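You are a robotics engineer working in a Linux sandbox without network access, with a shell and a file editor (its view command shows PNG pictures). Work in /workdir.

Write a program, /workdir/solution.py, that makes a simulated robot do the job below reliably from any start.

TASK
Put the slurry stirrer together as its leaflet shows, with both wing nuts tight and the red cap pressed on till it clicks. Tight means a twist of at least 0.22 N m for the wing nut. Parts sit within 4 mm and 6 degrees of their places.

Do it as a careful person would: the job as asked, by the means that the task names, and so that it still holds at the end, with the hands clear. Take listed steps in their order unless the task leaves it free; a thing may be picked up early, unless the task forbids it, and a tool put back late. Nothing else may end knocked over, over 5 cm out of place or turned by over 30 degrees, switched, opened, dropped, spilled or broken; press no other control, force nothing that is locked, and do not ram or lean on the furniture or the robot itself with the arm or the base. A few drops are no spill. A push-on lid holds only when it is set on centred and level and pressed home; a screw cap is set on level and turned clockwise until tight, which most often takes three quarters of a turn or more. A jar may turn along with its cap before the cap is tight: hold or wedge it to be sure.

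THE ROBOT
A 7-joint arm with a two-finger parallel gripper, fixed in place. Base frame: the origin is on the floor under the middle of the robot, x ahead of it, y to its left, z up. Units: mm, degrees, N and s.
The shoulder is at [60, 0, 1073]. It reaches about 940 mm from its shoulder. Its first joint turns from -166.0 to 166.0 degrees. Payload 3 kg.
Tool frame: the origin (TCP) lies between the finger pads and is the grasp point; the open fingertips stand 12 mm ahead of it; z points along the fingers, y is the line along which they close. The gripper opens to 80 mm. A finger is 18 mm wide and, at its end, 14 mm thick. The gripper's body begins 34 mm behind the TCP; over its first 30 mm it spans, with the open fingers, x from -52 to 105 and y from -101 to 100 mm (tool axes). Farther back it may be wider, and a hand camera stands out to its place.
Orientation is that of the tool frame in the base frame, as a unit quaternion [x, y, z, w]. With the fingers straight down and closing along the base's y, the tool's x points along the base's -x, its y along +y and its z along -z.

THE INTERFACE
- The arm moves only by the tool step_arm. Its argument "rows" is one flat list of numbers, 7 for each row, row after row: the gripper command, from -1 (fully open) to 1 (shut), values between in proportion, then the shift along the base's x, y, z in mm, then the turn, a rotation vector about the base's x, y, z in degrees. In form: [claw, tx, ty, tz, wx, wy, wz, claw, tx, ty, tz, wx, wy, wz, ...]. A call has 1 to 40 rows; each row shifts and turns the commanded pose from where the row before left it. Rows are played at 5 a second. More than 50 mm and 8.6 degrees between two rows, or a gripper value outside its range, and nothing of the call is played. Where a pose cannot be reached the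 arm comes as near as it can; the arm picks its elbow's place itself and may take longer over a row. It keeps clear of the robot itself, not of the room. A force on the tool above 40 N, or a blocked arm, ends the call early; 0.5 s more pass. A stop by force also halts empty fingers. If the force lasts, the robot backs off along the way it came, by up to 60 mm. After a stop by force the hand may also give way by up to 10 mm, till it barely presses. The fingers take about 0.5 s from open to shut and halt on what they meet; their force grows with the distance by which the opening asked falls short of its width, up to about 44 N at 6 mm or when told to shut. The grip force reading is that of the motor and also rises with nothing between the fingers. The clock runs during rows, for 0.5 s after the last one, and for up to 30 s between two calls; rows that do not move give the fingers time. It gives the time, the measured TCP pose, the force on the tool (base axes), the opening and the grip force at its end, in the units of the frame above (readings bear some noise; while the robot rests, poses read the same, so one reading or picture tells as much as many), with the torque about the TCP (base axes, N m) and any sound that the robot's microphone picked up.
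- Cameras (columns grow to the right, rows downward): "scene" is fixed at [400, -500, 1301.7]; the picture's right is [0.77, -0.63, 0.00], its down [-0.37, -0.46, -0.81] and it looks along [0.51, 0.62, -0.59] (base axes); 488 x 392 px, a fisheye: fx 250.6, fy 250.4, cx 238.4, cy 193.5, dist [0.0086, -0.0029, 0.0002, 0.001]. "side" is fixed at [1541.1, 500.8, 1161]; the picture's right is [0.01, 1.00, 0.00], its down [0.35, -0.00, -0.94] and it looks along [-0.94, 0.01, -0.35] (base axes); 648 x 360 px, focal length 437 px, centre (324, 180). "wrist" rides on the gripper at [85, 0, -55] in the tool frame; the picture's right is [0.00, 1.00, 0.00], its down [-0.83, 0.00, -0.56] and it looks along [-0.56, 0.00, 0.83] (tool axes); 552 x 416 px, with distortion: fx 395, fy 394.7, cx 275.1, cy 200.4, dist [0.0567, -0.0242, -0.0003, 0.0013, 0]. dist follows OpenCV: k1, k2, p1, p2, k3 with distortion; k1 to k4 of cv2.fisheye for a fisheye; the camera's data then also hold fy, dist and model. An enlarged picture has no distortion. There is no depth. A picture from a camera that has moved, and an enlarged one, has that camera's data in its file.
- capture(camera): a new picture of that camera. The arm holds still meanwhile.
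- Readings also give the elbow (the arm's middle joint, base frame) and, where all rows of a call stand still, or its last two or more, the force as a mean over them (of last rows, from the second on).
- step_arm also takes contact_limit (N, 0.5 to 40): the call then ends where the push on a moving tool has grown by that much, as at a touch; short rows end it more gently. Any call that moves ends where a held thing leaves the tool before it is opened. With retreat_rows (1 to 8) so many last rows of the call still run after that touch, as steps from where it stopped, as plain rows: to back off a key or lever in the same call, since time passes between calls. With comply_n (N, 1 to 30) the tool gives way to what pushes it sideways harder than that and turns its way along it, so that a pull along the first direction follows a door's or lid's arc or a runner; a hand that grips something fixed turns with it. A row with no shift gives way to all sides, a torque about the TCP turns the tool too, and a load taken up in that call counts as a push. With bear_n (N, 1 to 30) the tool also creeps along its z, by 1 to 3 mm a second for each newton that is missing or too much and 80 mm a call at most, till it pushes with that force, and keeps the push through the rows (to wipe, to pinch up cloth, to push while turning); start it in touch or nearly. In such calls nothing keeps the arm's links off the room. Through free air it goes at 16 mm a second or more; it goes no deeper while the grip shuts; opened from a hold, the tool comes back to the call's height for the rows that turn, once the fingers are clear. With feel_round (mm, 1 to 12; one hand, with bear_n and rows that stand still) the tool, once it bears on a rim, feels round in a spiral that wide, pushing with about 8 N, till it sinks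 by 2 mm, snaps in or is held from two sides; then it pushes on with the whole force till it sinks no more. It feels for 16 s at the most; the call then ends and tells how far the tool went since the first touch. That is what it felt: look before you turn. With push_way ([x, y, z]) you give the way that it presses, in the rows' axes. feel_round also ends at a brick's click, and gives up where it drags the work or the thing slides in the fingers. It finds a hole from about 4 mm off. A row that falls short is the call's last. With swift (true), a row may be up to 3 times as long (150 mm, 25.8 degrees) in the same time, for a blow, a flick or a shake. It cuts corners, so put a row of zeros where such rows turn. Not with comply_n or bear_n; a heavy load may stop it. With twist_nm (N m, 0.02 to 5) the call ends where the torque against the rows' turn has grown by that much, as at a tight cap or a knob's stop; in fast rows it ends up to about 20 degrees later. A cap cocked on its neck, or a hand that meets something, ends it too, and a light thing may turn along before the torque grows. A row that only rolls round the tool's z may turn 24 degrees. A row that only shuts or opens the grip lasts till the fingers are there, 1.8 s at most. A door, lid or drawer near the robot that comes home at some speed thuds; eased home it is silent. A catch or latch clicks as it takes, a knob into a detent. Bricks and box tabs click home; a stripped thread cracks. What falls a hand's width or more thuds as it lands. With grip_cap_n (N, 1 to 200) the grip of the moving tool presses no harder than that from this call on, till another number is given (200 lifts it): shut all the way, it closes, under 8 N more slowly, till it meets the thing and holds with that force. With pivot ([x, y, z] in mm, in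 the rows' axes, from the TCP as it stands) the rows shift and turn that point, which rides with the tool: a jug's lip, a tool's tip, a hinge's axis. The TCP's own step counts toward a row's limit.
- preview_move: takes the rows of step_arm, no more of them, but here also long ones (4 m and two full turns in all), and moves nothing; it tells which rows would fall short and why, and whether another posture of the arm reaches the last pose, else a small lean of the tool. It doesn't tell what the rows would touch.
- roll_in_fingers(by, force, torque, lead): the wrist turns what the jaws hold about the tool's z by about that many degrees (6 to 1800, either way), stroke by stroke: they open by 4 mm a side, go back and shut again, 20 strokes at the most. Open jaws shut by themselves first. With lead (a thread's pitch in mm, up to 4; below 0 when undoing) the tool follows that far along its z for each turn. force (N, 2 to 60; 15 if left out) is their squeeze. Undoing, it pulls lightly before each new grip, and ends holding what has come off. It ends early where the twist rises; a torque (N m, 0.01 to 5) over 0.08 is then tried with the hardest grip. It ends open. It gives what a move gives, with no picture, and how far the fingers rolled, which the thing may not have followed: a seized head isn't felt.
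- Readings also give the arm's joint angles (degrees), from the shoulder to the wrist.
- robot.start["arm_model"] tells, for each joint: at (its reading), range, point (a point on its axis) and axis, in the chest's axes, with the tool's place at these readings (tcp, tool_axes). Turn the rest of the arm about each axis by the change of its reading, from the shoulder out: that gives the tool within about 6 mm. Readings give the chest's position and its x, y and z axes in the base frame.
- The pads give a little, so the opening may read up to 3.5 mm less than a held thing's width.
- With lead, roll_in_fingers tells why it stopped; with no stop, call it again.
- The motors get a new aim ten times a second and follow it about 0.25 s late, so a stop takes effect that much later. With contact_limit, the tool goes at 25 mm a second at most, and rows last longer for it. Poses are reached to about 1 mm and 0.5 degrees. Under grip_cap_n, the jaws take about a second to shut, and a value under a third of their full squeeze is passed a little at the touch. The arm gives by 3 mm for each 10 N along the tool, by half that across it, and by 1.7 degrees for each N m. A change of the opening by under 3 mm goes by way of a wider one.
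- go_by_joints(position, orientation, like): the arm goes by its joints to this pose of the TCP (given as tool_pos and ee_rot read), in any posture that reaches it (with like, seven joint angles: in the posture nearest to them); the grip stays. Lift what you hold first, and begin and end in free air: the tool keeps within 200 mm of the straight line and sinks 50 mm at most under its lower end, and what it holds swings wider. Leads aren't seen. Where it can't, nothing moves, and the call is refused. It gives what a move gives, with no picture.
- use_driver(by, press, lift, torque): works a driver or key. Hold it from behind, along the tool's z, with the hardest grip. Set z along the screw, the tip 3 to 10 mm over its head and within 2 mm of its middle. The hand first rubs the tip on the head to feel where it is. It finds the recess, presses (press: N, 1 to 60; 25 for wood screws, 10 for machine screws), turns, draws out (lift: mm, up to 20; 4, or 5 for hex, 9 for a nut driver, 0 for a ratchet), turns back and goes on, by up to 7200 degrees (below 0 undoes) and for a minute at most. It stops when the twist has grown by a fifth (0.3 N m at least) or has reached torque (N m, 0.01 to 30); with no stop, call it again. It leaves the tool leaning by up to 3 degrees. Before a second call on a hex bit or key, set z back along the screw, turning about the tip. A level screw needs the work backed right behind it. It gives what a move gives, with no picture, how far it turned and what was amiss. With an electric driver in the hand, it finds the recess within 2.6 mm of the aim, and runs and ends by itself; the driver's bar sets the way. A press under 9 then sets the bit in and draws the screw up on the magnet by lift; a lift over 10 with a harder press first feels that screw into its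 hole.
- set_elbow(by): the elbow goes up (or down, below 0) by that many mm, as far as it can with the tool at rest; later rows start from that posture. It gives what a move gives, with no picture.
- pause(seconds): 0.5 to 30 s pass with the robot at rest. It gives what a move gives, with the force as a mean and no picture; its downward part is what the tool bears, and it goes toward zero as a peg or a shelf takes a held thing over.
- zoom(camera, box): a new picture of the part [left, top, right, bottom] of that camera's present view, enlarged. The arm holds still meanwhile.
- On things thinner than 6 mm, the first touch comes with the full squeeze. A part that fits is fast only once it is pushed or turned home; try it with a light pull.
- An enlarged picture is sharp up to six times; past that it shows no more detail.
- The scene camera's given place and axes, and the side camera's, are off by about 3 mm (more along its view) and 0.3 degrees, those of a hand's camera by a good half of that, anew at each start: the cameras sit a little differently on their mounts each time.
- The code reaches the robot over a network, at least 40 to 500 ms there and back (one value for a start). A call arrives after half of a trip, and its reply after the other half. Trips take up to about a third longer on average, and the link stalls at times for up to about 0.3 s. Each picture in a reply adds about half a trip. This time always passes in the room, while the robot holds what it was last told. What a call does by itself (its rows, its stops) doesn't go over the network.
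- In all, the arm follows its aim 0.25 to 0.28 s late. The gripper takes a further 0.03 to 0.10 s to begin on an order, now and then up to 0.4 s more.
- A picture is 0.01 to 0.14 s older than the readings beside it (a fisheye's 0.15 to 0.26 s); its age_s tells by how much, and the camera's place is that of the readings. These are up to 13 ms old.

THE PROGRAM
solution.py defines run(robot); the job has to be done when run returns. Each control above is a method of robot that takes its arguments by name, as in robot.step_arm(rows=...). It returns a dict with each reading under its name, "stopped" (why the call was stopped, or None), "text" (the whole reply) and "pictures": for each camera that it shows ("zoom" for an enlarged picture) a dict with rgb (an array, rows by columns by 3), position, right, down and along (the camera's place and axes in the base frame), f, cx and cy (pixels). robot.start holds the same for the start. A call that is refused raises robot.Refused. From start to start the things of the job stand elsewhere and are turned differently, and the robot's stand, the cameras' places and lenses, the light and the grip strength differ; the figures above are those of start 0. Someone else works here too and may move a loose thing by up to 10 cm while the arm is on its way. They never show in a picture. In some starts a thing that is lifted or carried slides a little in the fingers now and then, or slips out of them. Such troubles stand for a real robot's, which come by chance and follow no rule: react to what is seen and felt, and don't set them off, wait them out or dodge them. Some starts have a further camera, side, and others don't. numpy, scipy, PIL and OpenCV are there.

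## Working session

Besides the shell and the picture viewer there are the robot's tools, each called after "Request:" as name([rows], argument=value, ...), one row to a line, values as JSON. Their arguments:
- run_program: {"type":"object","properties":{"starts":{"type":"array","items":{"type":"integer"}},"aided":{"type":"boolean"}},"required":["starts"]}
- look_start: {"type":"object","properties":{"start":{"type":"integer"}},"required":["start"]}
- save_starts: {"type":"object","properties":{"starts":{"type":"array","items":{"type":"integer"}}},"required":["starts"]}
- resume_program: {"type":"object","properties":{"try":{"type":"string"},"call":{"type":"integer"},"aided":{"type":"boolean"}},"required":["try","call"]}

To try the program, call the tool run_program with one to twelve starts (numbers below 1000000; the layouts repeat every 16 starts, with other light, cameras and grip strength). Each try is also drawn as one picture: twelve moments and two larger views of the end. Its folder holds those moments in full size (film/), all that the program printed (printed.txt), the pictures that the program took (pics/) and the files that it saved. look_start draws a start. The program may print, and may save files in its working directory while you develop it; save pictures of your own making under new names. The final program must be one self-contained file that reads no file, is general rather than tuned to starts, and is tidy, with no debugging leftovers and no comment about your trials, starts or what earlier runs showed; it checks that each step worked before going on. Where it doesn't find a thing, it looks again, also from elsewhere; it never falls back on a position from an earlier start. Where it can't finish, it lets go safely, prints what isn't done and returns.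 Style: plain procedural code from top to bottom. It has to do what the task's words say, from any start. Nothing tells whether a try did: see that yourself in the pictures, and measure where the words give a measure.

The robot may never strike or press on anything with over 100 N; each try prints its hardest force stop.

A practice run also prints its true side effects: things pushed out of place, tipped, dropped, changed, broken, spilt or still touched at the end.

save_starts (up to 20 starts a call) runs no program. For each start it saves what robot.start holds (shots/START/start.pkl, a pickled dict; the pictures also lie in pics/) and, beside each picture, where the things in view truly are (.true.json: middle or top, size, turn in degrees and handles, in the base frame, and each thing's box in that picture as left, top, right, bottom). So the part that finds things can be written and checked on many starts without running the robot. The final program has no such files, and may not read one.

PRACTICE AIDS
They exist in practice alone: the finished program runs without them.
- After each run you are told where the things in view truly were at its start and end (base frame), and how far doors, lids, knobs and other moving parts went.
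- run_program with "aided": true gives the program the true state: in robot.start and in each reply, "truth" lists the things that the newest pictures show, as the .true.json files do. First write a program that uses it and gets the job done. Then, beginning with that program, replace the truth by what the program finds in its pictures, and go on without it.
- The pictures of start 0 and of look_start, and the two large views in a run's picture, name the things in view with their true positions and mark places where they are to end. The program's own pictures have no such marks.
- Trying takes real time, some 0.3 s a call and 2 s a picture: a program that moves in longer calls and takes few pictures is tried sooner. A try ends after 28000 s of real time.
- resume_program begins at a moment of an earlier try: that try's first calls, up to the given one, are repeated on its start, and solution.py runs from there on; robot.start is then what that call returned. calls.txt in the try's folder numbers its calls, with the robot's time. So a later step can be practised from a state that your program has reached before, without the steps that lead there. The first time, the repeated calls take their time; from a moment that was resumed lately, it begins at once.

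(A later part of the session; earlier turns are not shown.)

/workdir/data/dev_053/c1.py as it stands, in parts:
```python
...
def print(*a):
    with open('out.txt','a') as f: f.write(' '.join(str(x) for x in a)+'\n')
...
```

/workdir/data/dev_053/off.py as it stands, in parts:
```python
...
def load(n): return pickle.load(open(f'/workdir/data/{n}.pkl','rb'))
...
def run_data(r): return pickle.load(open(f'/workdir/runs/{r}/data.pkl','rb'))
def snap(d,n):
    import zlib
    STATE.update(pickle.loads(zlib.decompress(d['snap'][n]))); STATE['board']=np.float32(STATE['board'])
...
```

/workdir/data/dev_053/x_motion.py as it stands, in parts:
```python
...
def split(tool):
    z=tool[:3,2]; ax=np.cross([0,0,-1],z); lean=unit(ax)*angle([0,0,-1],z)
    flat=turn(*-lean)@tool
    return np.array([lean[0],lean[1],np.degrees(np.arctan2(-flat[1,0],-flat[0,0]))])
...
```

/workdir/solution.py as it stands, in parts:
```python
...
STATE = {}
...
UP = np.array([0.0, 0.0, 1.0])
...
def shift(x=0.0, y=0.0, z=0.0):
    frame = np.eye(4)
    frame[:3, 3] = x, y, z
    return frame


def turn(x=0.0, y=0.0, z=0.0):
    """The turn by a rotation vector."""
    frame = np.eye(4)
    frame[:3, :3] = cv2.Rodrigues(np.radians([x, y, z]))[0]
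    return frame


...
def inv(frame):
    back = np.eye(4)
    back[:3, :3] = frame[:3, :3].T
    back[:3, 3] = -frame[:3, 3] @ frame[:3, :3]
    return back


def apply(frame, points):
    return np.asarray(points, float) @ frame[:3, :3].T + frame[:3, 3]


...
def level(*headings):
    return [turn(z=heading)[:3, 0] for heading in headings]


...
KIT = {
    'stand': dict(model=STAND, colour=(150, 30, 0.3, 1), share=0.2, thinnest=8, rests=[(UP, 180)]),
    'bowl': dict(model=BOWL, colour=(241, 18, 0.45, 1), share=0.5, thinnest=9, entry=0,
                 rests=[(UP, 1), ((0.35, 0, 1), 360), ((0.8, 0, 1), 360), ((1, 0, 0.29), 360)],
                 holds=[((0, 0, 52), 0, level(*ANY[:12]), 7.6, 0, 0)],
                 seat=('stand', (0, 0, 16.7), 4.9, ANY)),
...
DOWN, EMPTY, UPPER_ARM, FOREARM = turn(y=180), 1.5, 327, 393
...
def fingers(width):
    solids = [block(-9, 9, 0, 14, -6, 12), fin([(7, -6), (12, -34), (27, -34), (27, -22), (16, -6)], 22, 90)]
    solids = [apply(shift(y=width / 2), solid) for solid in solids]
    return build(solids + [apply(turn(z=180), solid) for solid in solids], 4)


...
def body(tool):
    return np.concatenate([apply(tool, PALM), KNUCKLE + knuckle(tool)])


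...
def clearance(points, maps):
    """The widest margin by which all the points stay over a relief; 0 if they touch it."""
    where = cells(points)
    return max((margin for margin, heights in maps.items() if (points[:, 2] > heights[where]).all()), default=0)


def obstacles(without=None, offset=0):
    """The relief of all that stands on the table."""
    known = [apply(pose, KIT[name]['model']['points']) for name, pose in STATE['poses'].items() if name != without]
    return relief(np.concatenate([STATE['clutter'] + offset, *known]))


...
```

```bash
cd /workdir; cmp solution.py data/final_054.py && echo same; cat > dev/t_draw.py <<'E'
exec(open('/workdir/dev/off.py').read())
import glob,re
for f in sorted(glob.glob('/workdir/runs/056*/out.txt')):
    d=run_data(f.split('/')[-2]); L=open(f).read().split('\n')
    for i,l in enumerate(L):
        m=re.match(r' *(\d+) +\d+ (.*) hold (\S+) \[(.*?)\].*pick \[(.*?)\]',l)
        if not m: continue
        n,name,width=int(m[1]),m[2],float(m[3]); snap(d,n); pose=STATE['poses'].pop(name); S=STATE['poses']['stand']
        part=apply(pose,KIT[name]['model']['points'])
        if apply(inv(S),part)[:,1].min()>-185: continue
        att=np.array(m[5].split(),float); tool=shift(*apply(pose,np.array(m[4].split(),float)))@turn(*att[:2])@turn(z=att[2])@DOWN
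        maps=obstacles(); load=np.concatenate([part,apply(tool,fingers(round(width))['points'])]); rise=max(STATE['floor']+7-load[:,2].min(),0)*UP
        print(f.split('/')[-2],name,apply(inv(S),part.mean(0)).round())
        for h in (90,55,125):
            way=S[:3,:3]@level(h)[0]
            print('   ',h,[(clearance(load+rise+k*way,maps),clearance(body(shift(*rise+k*way)@tool),maps)) for k in range(0,80,10)])
E
python3 dev/t_draw.py
```

```text
same
056_start1004 bar [   5. -221.   14.]
    90 [(15, 45), (15, 25), (15, 25), (5, 15), (0, 5), (0, 0), (0, 0), (0, 0)]
    55 [(15, 45), (9, 25), (5, 25), (2, 25), (0, 15), (0, 15), (0, 9), (0, 9)]
    125 [(15, 45), (15, 25), (15, 25), (9, 15), (2, 9), (0, 2), (0, 0), (0, 0)]
056_start1004 second nut [-276. -167.   12.]
    90 [(45, 15), (45, 15), (45, 15), (45, 15), (45, 15), (45, 15), (45, 15), (45, 15)]
    55 [(45, 15), (45, 25), (45, 25), (45, 25), (45, 25), (45, 45), (45, 45), (45, 45)]
    125 [(45, 15), (45, 9), (25, 5), (25, 0), (25, 0), (15, 0), (9, 0), (9, 0)]
056_start1004 cap [ 155. -200.    7.]
    90 [(45, 45), (45, 45), (45, 45), (45, 45), (45, 25), (45, 25), (25, 25), (25, 15)]
    55 [(45, 45), (45, 45), (45, 45), (45, 45), (45, 45), (45, 45), (45, 45), (45, 45)]
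    125 [(45, 45), (45, 45), (45, 45), (45, 25), (45, 25), (45, 15), (45, 9), (25, 2)]
056_start503 first nut [-151. -230.    3.]
    90 [(25, 45), (15, 45), (15, 45), (15, 45), (25, 45), (25, 45), (25, 45), (25, 25)]
    55 [(25, 45), (25, 45), (25, 45), (25, 45), (25, 45), (25, 45), (45, 25), (45, 25)]
    125 [(25, 45), (15, 45), (9, 45), (5, 45), (5, 45), (5, 45), (9, 45), (15, 45)]
056_start503 second nut [-222. -236.    3.]
    90 [(45, 45), (45, 45), (45, 45), (45, 45), (45, 45), (45, 45), (45, 45), (45, 45)]
    55 [(45, 45), (45, 45), (45, 45), (45, 45), (45, 45), (45, 45), (45, 45), (45, 45)]
    125 [(45, 45), (45, 45), (45, 45), (45, 25), (45, 25), (45, 15), (45, 9), (25, 5)]
056_start503 cap [  43. -231.   -1.]
    90 [(45, 45), (45, 45), (45, 45), (45, 45), (45, 45), (45, 45), (45, 25), (45, 25)]
    55 [(45, 45), (45, 45), (45, 45), (45, 45), (45, 45), (45, 45), (45, 45), (45, 45)]
    125 [(45, 45), (45, 45), (45, 45), (45, 45), (45, 45), (45, 45), (45, 45), (45, 25)]
056_start506 second nut [-178. -246.   -1.]
    90 [(45, 45), (45, 45), (45, 45), (45, 45), (45, 45), (45, 45), (45, 45), (45, 45)]
    55 [(45, 45), (45, 45), (45, 45), (45, 45), (45, 45), (45, 45), (45, 45), (45, 45)]
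    125 [(45, 45), (45, 45), (45, 45), (45, 45), (45, 45), (45, 25), (45, 25), (45, 25)]
056_start506 crank [ 132. -243.    3.]
    90 [(45, 45), (45, 45), (45, 45), (45, 45), (45, 45), (45, 25), (45, 25), (45, 25)]
    55 [(45, 45), (45, 45), (45, 45), (45, 45), (45, 45), (45, 45), (45, 45), (45, 45)]
    125 [(45, 45), (25, 45), (25, 45), (25, 45), (25, 45), (25, 25), (25, 25), (25, 15)]
056_start506 cap [  27. -245.   -0.]
    90 [(45, 45), (45, 45), (45, 45), (45, 45), (45, 45), (45, 45), (45, 45), (45, 25)]
    55 [(45, 45), (45, 45), (45, 45), (45, 45), (45, 45), (45, 45), (45, 45), (45, 45)]
    125 [(45, 45), (45, 45), (45, 45), (45, 45), (45, 45), (45, 45), (45, 45), (45, 45)]
056_start507 bar [  54. -190.    3.]
    90 [(45, 25), (25, 15), (25, 9), (25, 5), (15, 0), (9, 0), (5, 0), (0, 0)]
    55 [(45, 25), (45, 15), (45, 15), (25, 15), (25, 15), (15, 15), (9, 15), (0, 15)]
    125 [(45, 25), (25, 9), (25, 5), (15, 0), (9, 0), (9, 0), (9, 0), (5, 0)]
056_start507 second nut [-209. -234.    2.]
    90 [(45, 25), (45, 25), (45, 25), (45, 25), (45, 25), (45, 25), (45, 25), (45, 25)]
    55 [(45, 25), (45, 25), (45, 25), (45, 45), (45, 45), (45, 45), (45, 45), (45, 45)]
    125 [(45, 25), (45, 15), (45, 15), (45, 9), (45, 5), (45, 2), (45, 0), (45, 0)]
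056_start507 crank [ 320. -183.   11.]
    90 [(45, 45), (45, 45), (45, 25), (45, 25), (25, 25), (25, 15), (25, 15), (15, 9)]
    55 [(45, 45), (45, 45), (45, 25), (25, 25), (25, 25), (15, 15), (9, 9), (5, 2)]
    125 [(45, 45), (45, 45), (45, 25), (45, 25), (45, 25), (45, 25), (45, 15), (45, 15)]
056_start509 first nut [-121. -247.    1.]
    90 [(45, 45), (45, 45), (45, 45), (45, 45), (45, 45), (45, 45), (45, 45), (45, 45)]
    55 [(45, 45), (45, 45), (45, 45), (45, 45), (45, 45), (45, 45), (45, 45), (45, 25)]
    125 [(45, 45), (45, 45), (45, 45), (45, 45), (45, 45), (45, 45), (45, 45), (45, 45)]
056_start509 second nut [  56. -248.    2.]
    90 [(45, 45), (45, 45), (45, 45), (45, 45), (45, 45), (45, 45), (45, 45), (45, 25)]
    55 [(45, 45), (45, 45), (45, 45), (45, 45), (45, 45), (45, 45), (45, 45), (45, 45)]
    125 [(45, 45), (45, 45), (45, 45), (45, 45), (45, 45), (45, 45), (45, 45), (45, 45)]
056_start509 cap [ 266. -180.    8.]
    90 [(45, 45), (45, 45), (45, 45), (45, 45), (45, 45), (45, 45), (45, 45), (45, 45)]
    55 [(45, 45), (45, 45), (45, 45), (45, 45), (45, 45), (45, 45), (45, 45), (45, 45)]
    125 [(45, 45), (45, 45), (45, 45), (45, 45), (45, 45), (45, 45), (45, 45), (45, 45)]
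056_start511 bar [  50. -201.    7.]
    90 [(45, 25), (25, 25), (25, 15), (15, 15), (9, 15), (2, 9), (0, 9), (0, 9)]
    55 [(45, 25), (25, 25), (25, 25), (15, 25), (9, 25), (2, 25), (0, 25), (0, 25)]
    125 [(45, 25), (45, 15), (25, 9), (25, 9), (25, 9), (15, 9), (9, 9), (5, 0)]
056_start511 first nut [-106. -228.    4.]
    90 [(45, 45), (45, 45), (45, 45), (45, 45), (45, 45), (45, 45), (45, 45), (45, 45)]
    55 [(45, 45), (45, 45), (45, 45), (45, 45), (45, 45), (45, 45), (45, 45), (45, 25)]
    125 [(45, 45), (45, 45), (45, 45), (45, 45), (45, 45), (45, 45), (45, 45), (45, 45)]
056_start511 second nut [-288. -238.    2.]
    90 [(25, 9), (25, 5), (25, 0), (25, 0), (15, 0), (15, 0), (15, 0), (15, 0)]
    55 [(25, 9), (25, 9), (25, 9), (25, 5), (45, 5), (45, 5), (45, 9), (45, 9)]
    125 [(25, 9), (15, 5), (9, 0), (9, 0), (0, 0), (0, 0), (0, 0), (0, 0)]
```

```bash
cd /workdir; python3 dev/mkfinal.py; cp solution.py data/final_057.py; mkdir -p data/dev_057; cp dev/p[1-7]_*.py data/dev_057/; diff data/final_054.py solution.py; grep -nE "truth|open\(|DEV|pickle|start[0-9]" solution.py
```

```text
/workdir/solution.py 1596 lines
1196a1197,1213
> def draw_in():
>     """Brings a held part that lay by the table's edge in over the board, barely lifted, as far as the way is clear."""
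>     maps, tool, inward = obstacles(), STATE['tool'], STATE['poses']['stand'][:3, 1]
>     part = apply(tool @ STATE['grip'], KIT[STATE['held']]['model']['points'])
>     load = np.concatenate([part, apply(tool, fingers(round(STATE['reply']['grip_width']))['points'])])
>     rise, stroke = max(STATE['floor'] + 7 - load[:, 2].min(), 0) * UP, np.zeros(3)
>     for step in (rise + length * inward for length in range(20, 80, 10)):
>         goal = shift(*step) @ tool
>         if clearance(load + step, maps) < 5 or clearance(body(goal), maps) < 9 or strain(goal) > 0.9:
>             break
>         stroke = step
>     before, after = STATE['board'][cells(part)], STATE['board'][cells(part + stroke)]
>     if before.min() < 25 and after.mean() > before.mean() + 5:
>         move(shift(*rise) @ tool)
>         feel_to(shift(*stroke) @ tool, 6)
> 
> 
1244a1262
>     draw_in()
```

Request:
run_program(starts=[608,609,610,611,612,615,616,619,620,621,622,623], aided=false)

```text
start 608: the program ran to its end; ended at 890 s after 498 calls; force stops 0; side effects: none; picture: runs/057_start608/film.png
truly, at the start (base frame, mm): small stirrer bowl middle [330.0, 778.0, 795.0], turned -45.0 degrees; stirrer paddle middle [681.0, 504.0, 820.0], turned -40.0 degrees; bridge bar middle [377.0, 511.0, 766.0], turned -43.0 degrees; crank middle [593.0, 237.0, 773.0], turned -174.0 degrees; wing nut middle [156.0, 720.0, 772.0], turned 108.0 degrees; wing nut middle [110.0, 654.0, 763.0], turned 165.0 degrees; shaft cap middle [370.0, 379.0, 759.0], turned -88.0 degrees; plywood work board middle [448.0, 582.0, 754.0], turned -45.0 degrees; stirrer stand middle [483.0, 617.0, 819.0], turned -45.0 degrees
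truly, at the end (base frame, mm): small stirrer bowl middle [482.0, 619.0, 807.0], turned -30.0 degrees; stirrer paddle middle [482.0, 619.0, 836.0], turned 44.0 degrees; bridge bar middle [483.0, 617.0, 863.0], turned 135.0 degrees; crank middle [501.0, 599.0, 895.0], turned -46.0 degrees; wing nut middle [411.0, 690.0, 883.0], turned 20.0 degrees; wing nut middle [555.0, 546.0, 883.0], turned -133.0 degrees; shaft cap middle [482.0, 619.0, 898.0], turned -132.0 degrees; stirrer stand middle [483.0, 618.0, 819.0], turned -45.0 degrees; plywood work board middle [447.0, 582.0, 754.0], turned -45.0 degrees
The stirrer is put together.

start 609: the program ran to its end; ended at 1192 s after 635 calls; force stops 0; side effects: none; picture: runs/057_start609/film.png
truly, at the start (base frame, mm): small stirrer bowl middle [583.0, 417.0, 795.0], turned -90.0 degrees; stirrer paddle middle [675.0, -32.0, 820.0], turned 6.0 degrees; bridge bar middle [428.0, 195.0, 766.0], turned -88.0 degrees; crank middle [483.0, -16.0, 782.0], turned -100.0 degrees; wing nut middle [467.0, 524.0, 759.0], turned -4.0 degrees; wing nut middle [342.0, 239.0, 763.0], turned 73.0 degrees; shaft cap middle [561.0, 5.0, 768.0], turned 6.0 degrees; plywood work board middle [528.0, 195.0, 754.0], turned -90.0 degrees; stirrer stand middle [578.0, 195.0, 819.0], turned -90.0 degrees
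truly, at the end (base frame, mm): small stirrer bowl middle [577.0, 195.0, 807.0], turned -67.0 degrees; stirrer paddle middle [577.0, 195.0, 836.0], turned 90.0 degrees; bridge bar middle [578.0, 196.0, 863.0], turned -91.0 degrees; crank middle [576.0, 168.0, 895.0], turned -91.0 degrees; wing nut middle [577.0, 94.0, 883.0], turned -165.0 degrees; wing nut middle [579.0, 298.0, 883.0], turned 29.0 degrees; shaft cap middle [577.0, 195.0, 898.0], turned 6.0 degrees; stirrer stand middle [578.0, 196.0, 819.0], turned -91.0 degrees; plywood work board middle [528.0, 195.0, 754.0], turned -90.0 degrees
The second nut: the hand met something on its way down.
The second nut: the hand met something on its way down.
The stirrer is put together.

start 610: the program ran to its end; ended at 869 s after 486 calls; force stops 0; side effects: none; picture: runs/057_start610/film.png
truly, at the start (base frame, mm): small stirrer bowl middle [223.0, 672.0, 795.0], turned -45.0 degrees; stirrer paddle middle [547.0, 377.0, 820.0], turned -25.0 degrees; bridge bar middle [271.0, 405.0, 766.0], turned -43.0 degrees; crank middle [282.0, 284.0, 779.0], turned 104.0 degrees; wing nut middle [151.0, 542.0, 772.0], turned 156.0 degrees; wing nut middle [59.0, 541.0, 772.0], turned 163.0 degrees; shaft cap middle [346.0, 243.0, 768.0], turned -159.0 degrees; plywood work board middle [342.0, 476.0, 754.0], turned -45.0 degrees; stirrer stand middle [377.0, 511.0, 819.0], turned -45.0 degrees
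truly, at the end (base frame, mm): small stirrer bowl middle [377.0, 512.0, 807.0], turned -30.0 degrees; stirrer paddle middle [377.0, 512.0, 836.0], turned -45.0 degrees; bridge bar middle [378.0, 512.0, 863.0], turned -45.0 degrees; crank middle [396.0, 492.0, 895.0], turned -45.0 degrees; wing nut middle [306.0, 584.0, 883.0], turned -101.0 degrees; wing nut middle [449.0, 439.0, 883.0], turned 149.0 degrees; shaft cap middle [377.0, 512.0, 898.0], turned -26.0 degrees; stirrer stand middle [377.0, 511.0, 819.0], turned -45.0 degrees; plywood work board middle [342.0, 476.0, 754.0], turned -45.0 degrees
The stirrer is put together.

start 611: the program ran to its end; ended at 1367 s after 663 calls; force stops 0; side effects: none; picture: runs/057_start611/film.png
truly, at the start (base frame, mm): small stirrer bowl middle [672.0, -153.0, 795.0], turned -135.0 degrees; stirrer paddle middle [432.0, -534.0, 820.0], turned -82.0 degrees; bridge bar middle [405.0, -200.0, 766.0], turned -133.0 degrees; crank middle [368.0, -411.0, 782.0], turned -176.0 degrees; wing nut middle [406.0, -89.0, 765.0], turned -43.0 degrees; wing nut middle [622.0, 0.0, 772.0], turned -115.0 degrees; shaft cap middle [266.0, -214.0, 759.0], turned 173.0 degrees; plywood work board middle [476.0, -271.0, 754.0], turned -135.0 degrees; stirrer stand middle [511.0, -306.0, 819.0], turned -135.0 degrees; low brown carton middle [819.0, 65.0, 797.0], turned 45.0 degrees
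truly, at the end (base frame, mm): small stirrer bowl middle [513.0, -304.0, 807.0], turned -164.0 degrees; stirrer paddle middle [513.0, -304.0, 836.0], turned -131.0 degrees; bridge bar middle [512.0, -305.0, 863.0], turned -135.0 degrees; crank middle [495.0, -324.0, 895.0], turned -132.0 degrees; wing nut middle [584.0, -234.0, 883.0], turned -13.0 degrees; wing nut middle [439.0, -378.0, 883.0], turned -135.0 degrees; shaft cap middle [513.0, -304.0, 898.0], turned -140.0 degrees; stirrer stand middle [511.0, -306.0, 819.0], turned -135.0 degrees; plywood work board middle [476.0, -271.0, 754.0], turned -135.0 degrees
The bowl: it is no longer where it was.
The crank: it slipped out of the fingers.
The crank: it slipped out of the fingers.
The stirrer is put together.

start 612: the program ran to its end; ended at 1135 s after 593 calls; force stops 0; side effects: none; picture: runs/057_start612/film.png
truly, at the start (base frame, mm): small stirrer bowl middle [330.0, 707.0, 795.0], turned -45.0 degrees; stirrer paddle middle [735.0, 486.0, 818.0], turned -46.0 degrees; bridge bar middle [377.0, 441.0, 766.0], turned -43.0 degrees; crank middle [487.0, 209.0, 778.0], turned 173.0 degrees; wing nut middle [138.0, 590.0, 772.0], turned 139.0 degrees; wing nut middle [421.0, 315.0, 772.0], turned 103.0 degrees; shaft cap middle [345.0, 387.0, 768.0], turned 91.0 degrees; plywood work board middle [448.0, 511.0, 754.0], turned -45.0 degrees; stirrer stand middle [483.0, 547.0, 819.0], turned -45.0 degrees
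truly, at the end (base frame, mm): small stirrer bowl middle [483.0, 548.0, 807.0], turned -165.0 degrees; stirrer paddle middle [483.0, 549.0, 836.0], turned -137.0 degrees; bridge bar middle [483.0, 548.0, 863.0], turned -45.0 degrees; crank middle [502.0, 529.0, 895.0], turned -46.0 degrees; wing nut middle [555.0, 475.0, 883.0], turned 139.0 degrees; wing nut middle [411.0, 620.0, 883.0], turned -116.0 degrees; shaft cap middle [483.0, 548.0, 898.0], turned -64.0 degrees; stirrer stand middle [483.0, 547.0, 819.0], turned -45.0 degrees; plywood work board middle [448.0, 511.0, 754.0], turned -45.0 degrees
The bowl: it is no longer where it was.
The crank: it slipped out of the fingers.
The stirrer is put together.

start 615: the program ran to its end; ended at 930 s after 495 calls; force stops 0; side effects: none; picture: runs/057_start615/film.png
truly, at the start (base frame, mm): small stirrer bowl middle [330.0, 636.0, 795.0], turned -45.0 degrees; stirrer paddle middle [683.0, 402.0, 820.0], turned -134.0 degrees; bridge bar middle [377.0, 370.0, 766.0], turned -43.0 degrees; crank middle [625.0, 308.0, 782.0], turned 73.0 degrees; wing nut middle [213.0, 421.0, 763.0], turned 165.0 degrees; wing nut middle [159.0, 467.0, 763.0], turned -165.0 degrees; shaft cap middle [348.0, 283.0, 759.0], turned 175.0 degrees; plywood work board middle [448.0, 441.0, 754.0], turned -45.0 degrees; stirrer stand middle [483.0, 476.0, 819.0], turned -45.0 degrees; low brown carton middle [112.0, 783.0, 797.0], turned 135.0 degrees
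truly, at the end (base frame, mm): small stirrer bowl middle [481.0, 477.0, 807.0], turned -45.0 degrees; stirrer paddle middle [481.0, 478.0, 836.0], turned 133.0 degrees; bridge bar middle [481.0, 477.0, 863.0], turned -45.0 degrees; crank middle [500.0, 458.0, 895.0], turned -47.0 degrees; wing nut middle [410.0, 549.0, 883.0], turned 102.0 degrees; wing nut middle [553.0, 403.0, 883.0], turned -133.0 degrees; shaft cap middle [481.0, 478.0, 898.0], turned -110.0 degrees; stirrer stand middle [482.0, 476.0, 819.0], turned -45.0 degrees; plywood work board middle [447.0, 441.0, 754.0], turned -45.0 degrees
The stirrer is put together.

start 616: the program ran to its end; ended at 1011 s after 498 calls; force stops 0; side effects: none; picture: runs/057_start616/film.png
truly, at the start (base frame, mm): small stirrer bowl middle [583.0, 617.0, 795.0], turned -90.0 degrees; stirrer paddle middle [626.0, 180.0, 820.0], turned -26.0 degrees; bridge bar middle [412.0, 424.0, 766.0], turned 70.0 degrees; crank middle [455.0, 257.0, 782.0], turned -132.0 degrees; wing nut middle [397.0, 697.0, 772.0], turned -94.0 degrees; wing nut middle [408.0, 652.0, 772.0], turned 4.0 degrees; shaft cap middle [505.0, 168.0, 768.0], turned -97.0 degrees; stirrer leaflet middle [619.0, -176.0, 883.0], turned -72.0 degrees
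truly, at the end (base frame, mm): small stirrer bowl middle [577.0, 395.0, 807.0], turned -75.0 degrees; stirrer paddle middle [577.0, 395.0, 836.0], turned -90.0 degrees; bridge bar middle [578.0, 394.0, 863.0], turned 90.0 degrees; crank middle [577.0, 368.0, 895.0], turned -90.0 degrees; wing nut middle [577.0, 292.0, 883.0], turned 117.0 degrees; wing nut middle [578.0, 496.0, 883.0], turned -91.0 degrees; shaft cap middle [577.0, 395.0, 898.0], turned -110.0 degrees; stirrer stand middle [578.0, 394.0, 819.0], turned -90.0 degrees; plywood work board middle [528.0, 395.0, 754.0], turned -90.0 degrees
The stirrer is put together.

start 619: the program ran to its end; ended at 806 s after 491 calls; force stops 0; side effects: none; picture: runs/057_start619/film.png
truly, at the start (base frame, mm): small stirrer bowl middle [330.0, 707.0, 795.0], turned -45.0 degrees; stirrer paddle middle [692.0, 471.0, 820.0], turned 137.0 degrees; bridge bar middle [386.0, 373.0, 766.0], turned -62.0 degrees; crank middle [584.0, 187.0, 780.0], turned 131.0 degrees; wing nut middle [293.0, 534.0, 772.0], turned 163.0 degrees; wing nut middle [170.0, 530.0, 763.0], turned 114.0 degrees; shaft cap middle [658.0, 325.0, 768.0], turned -20.0 degrees; plywood work board middle [448.0, 511.0, 754.0], turned -45.0 degrees; stirrer stand middle [483.0, 547.0, 819.0], turned -45.0 degrees
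truly, at the end (base frame, mm): small stirrer bowl middle [482.0, 547.0, 807.0], turned 46.0 degrees; stirrer paddle middle [482.0, 547.0, 836.0], turned 46.0 degrees; bridge bar middle [482.0, 548.0, 863.0], turned -45.0 degrees; crank middle [501.0, 528.0, 895.0], turned -45.0 degrees; wing nut middle [411.0, 619.0, 883.0], turned -14.0 degrees; wing nut middle [555.0, 475.0, 883.0], turned 46.0 degrees; shaft cap middle [482.0, 547.0, 898.0], turned 135.0 degrees; stirrer stand middle [483.0, 547.0, 819.0], turned -45.0 degrees; plywood work board middle [447.0, 511.0, 754.0], turned -45.0 degrees
The stirrer is put together.

start 620: the program ran to its end; ended at 1002 s after 543 calls; force stops 0; side effects: none; picture: runs/057_start620/film.png
truly, at the start (base frame, mm): small stirrer bowl middle [259.0, 778.0, 795.0], turned -45.0 degrees; stirrer paddle middle [582.0, 483.0, 820.0], turned -25.0 degrees; bridge bar middle [260.0, 460.0, 765.0], turned -43.0 degrees; crank middle [523.0, 356.0, 782.0], turned -143.0 degrees; wing nut middle [98.0, 695.0, 772.0], turned 38.0 degrees; wing nut middle [306.0, 515.0, 772.0], turned -2.0 degrees; shaft cap middle [381.0, 367.0, 768.0], turned 58.0 degrees; plywood work board middle [377.0, 582.0, 754.0], turned -45.0 degrees; stirrer stand middle [412.0, 617.0, 819.0], turned -45.0 degrees
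truly, at the end (base frame, mm): small stirrer bowl middle [412.0, 618.0, 807.0], turned -30.0 degrees; stirrer paddle middle [412.0, 618.0, 836.0], turned 45.0 degrees; bridge bar middle [412.0, 618.0, 863.0], turned -46.0 degrees; crank middle [431.0, 599.0, 895.0], turned -45.0 degrees; wing nut middle [483.0, 545.0, 883.0], turned 62.0 degrees; wing nut middle [341.0, 690.0, 883.0], turned 78.0 degrees; shaft cap middle [412.0, 618.0, 898.0], turned -17.0 degrees; stirrer stand middle [412.0, 617.0, 819.0], turned -46.0 degrees; plywood work board middle [377.0, 582.0, 754.0], turned -45.0 degrees
The paddle: it slipped out of the fingers.
The stirrer is put together.

start 621: the program ran to its end; ended at 883 s after 542 calls; force stops 0; side effects: none; picture: runs/057_start621/film.png
truly, at the start (base frame, mm): small stirrer bowl middle [188.0, 636.0, 795.0], turned -45.0 degrees; stirrer paddle middle [598.0, 415.0, 817.0], turned -76.0 degrees; bridge bar middle [235.0, 370.0, 766.0], turned -43.0 degrees; crank middle [424.0, 260.0, 782.0], turned -55.0 degrees; wing nut middle [83.0, 386.0, 763.0], turned -32.0 degrees; wing nut middle [206.0, 261.0, 763.0], turned -42.0 degrees; shaft cap middle [404.0, 161.0, 768.0], turned -50.0 degrees
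truly, at the end (base frame, mm): small stirrer bowl middle [340.0, 478.0, 807.0], turned -30.0 degrees; stirrer paddle middle [340.0, 478.0, 836.0], turned -45.0 degrees; bridge bar middle [341.0, 477.0, 863.0], turned -45.0 degrees; crank middle [359.0, 459.0, 895.0], turned -44.0 degrees; wing nut middle [270.0, 549.0, 883.0], turned -103.0 degrees; wing nut middle [414.0, 405.0, 883.0], turned 64.0 degrees; shaft cap middle [340.0, 478.0, 898.0], turned 40.0 degrees; stirrer stand middle [342.0, 477.0, 819.0], turned -45.0 degrees; plywood work board middle [306.0, 441.0, 754.0], turned -45.0 degrees
The bar: it slipped out of the fingers.
The stirrer is put together.

start 622: the program ran to its end; ended at 953 s after 532 calls; force stops 0; side effects: none; picture: runs/057_start622/film.png
truly, at the start (base frame, mm): small stirrer bowl middle [336.0, 745.0, 795.0], turned -136.0 degrees; stirrer paddle middle [748.0, 466.0, 819.0], turned 52.0 degrees; bridge bar middle [365.0, 462.0, 766.0], turned -65.0 degrees; crank middle [586.0, 412.0, 782.0], turned -148.0 degrees; wing nut middle [209.0, 562.0, 772.0], turned -58.0 degrees; wing nut middle [262.0, 432.0, 763.0], turned -36.0 degrees; shaft cap middle [682.0, 356.0, 768.0], turned -126.0 degrees
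truly, at the end (base frame, mm): small stirrer bowl middle [484.0, 547.0, 807.0], turned 135.0 degrees; stirrer paddle middle [483.0, 546.0, 836.0], turned -44.0 degrees; bridge bar middle [483.0, 547.0, 863.0], turned -45.0 degrees; crank middle [503.0, 527.0, 895.0], turned -44.0 degrees; wing nut middle [411.0, 619.0, 883.0], turned 61.0 degrees; wing nut middle [554.0, 474.0, 883.0], turned 48.0 degrees; shaft cap middle [483.0, 546.0, 898.0], turned 29.0 degrees; stirrer stand middle [483.0, 547.0, 819.0], turned -45.0 degrees; plywood work board middle [447.0, 511.0, 754.0], turned -45.0 degrees
The bowl: it is no longer where it was.
The stirrer is put together.

start 623: the program ran to its end; ended at 840 s after 476 calls; force stops 0; side effects: none; picture: runs/057_start623/film.png
truly, at the start (base frame, mm): small stirrer bowl middle [325.0, 796.0, 795.0], turned -32.0 degrees; stirrer paddle middle [637.0, 501.0, 820.0], turned 42.0 degrees; bridge bar middle [376.0, 441.0, 766.0], turned -62.0 degrees; crank middle [438.0, 524.0, 782.0], turned -43.0 degrees; wing nut middle [111.0, 653.0, 763.0], turned 90.0 degrees; wing nut middle [247.0, 531.0, 765.0], turned -115.0 degrees; shaft cap middle [614.0, 353.0, 768.0], turned -134.0 degrees
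truly, at the end (base frame, mm): small stirrer bowl middle [483.0, 617.0, 807.0], turned -23.0 degrees; stirrer paddle middle [483.0, 618.0, 836.0], turned -46.0 degrees; bridge bar middle [483.0, 617.0, 863.0], turned -45.0 degrees; crank middle [502.0, 598.0, 895.0], turned -47.0 degrees; wing nut middle [555.0, 544.0, 883.0], turned 149.0 degrees; wing nut middle [411.0, 689.0, 883.0], turned -92.0 degrees; shaft cap middle [483.0, 618.0, 898.0], turned 2.0 degrees; stirrer stand middle [483.0, 616.0, 819.0], turned -45.0 degrees; plywood work board middle [448.0, 582.0, 754.0], turned -45.0 degrees
The stirrer is put together.
```

```bash
cd /workdir; cmp solution.py runs/057_start609/solution.py && cmp solution.py data/final_057.py && echo "delivered file = tested file"; sed -n 1,22p solution.py; grep -c "" solution.py
```

```text
delivered file = tested file
"""Puts the slurry stirrer together: bowl, paddle, bar, two wing nuts, crank and cap.

Every part is found and measured by fitting its shape to the edges in the hand camera's pictures. It is taken with the
best hold that there is room for, stood upright first if need be, felt on to its seat, and looked at again there.
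"""
import contextlib
import functools
import itertools

import cv2
import numpy as np
from scipy.spatial import ConvexHull, cKDTree
from scipy.spatial.transform import Rotation

STATE = {}
STILL, NEUTRAL = np.zeros(6), np.ones(3)
UP = np.array([0.0, 0.0, 1.0])
SHOULDER = np.array([60.0, 0.0, 1073.0])


class Trouble(Exception):
    """A step went wrong and has to be begun again."""
1596
```

View /workdir/runs/057_start609/film.png

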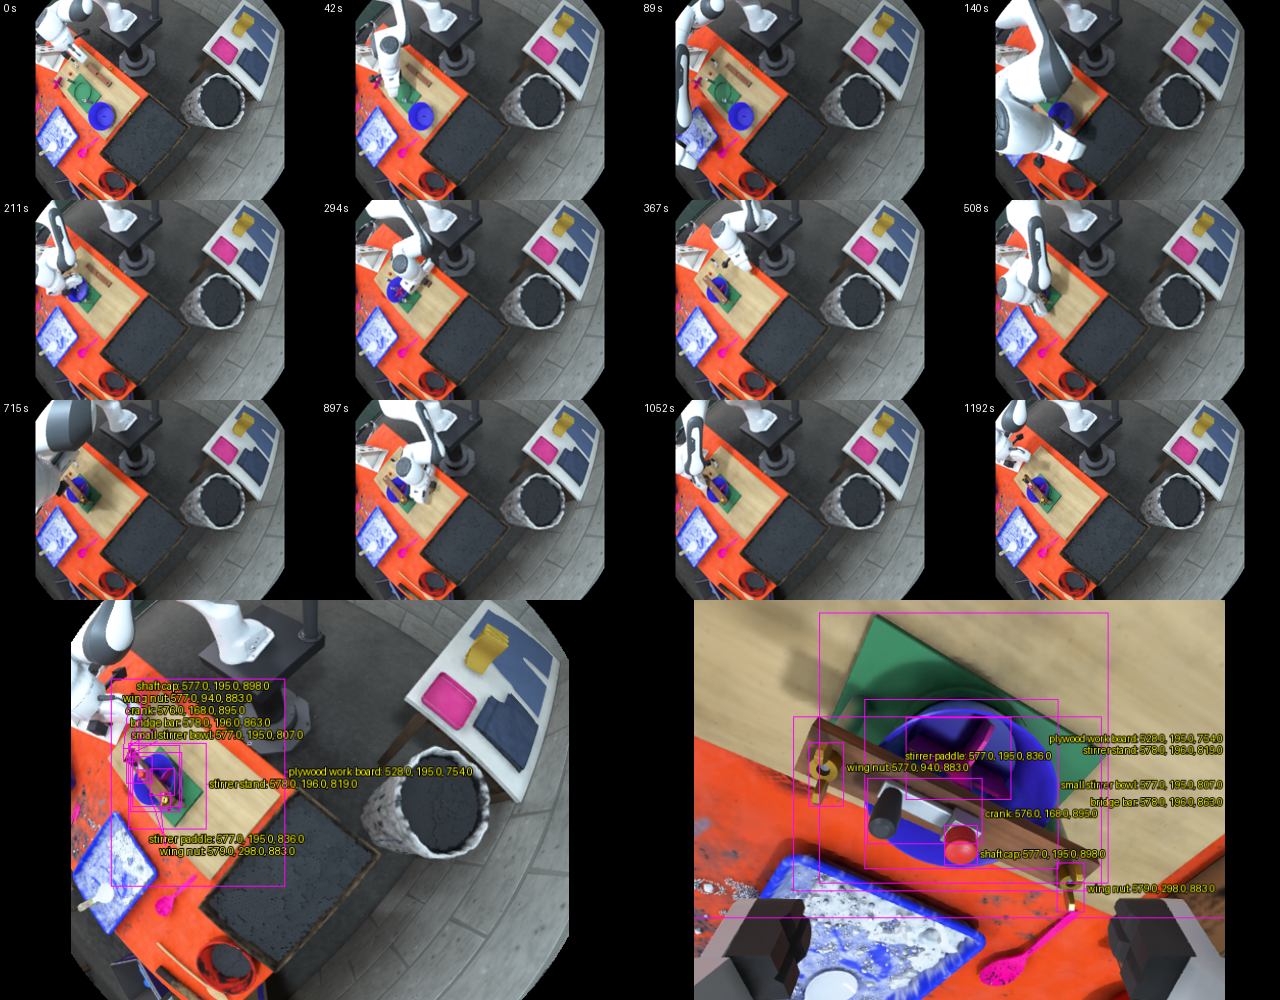

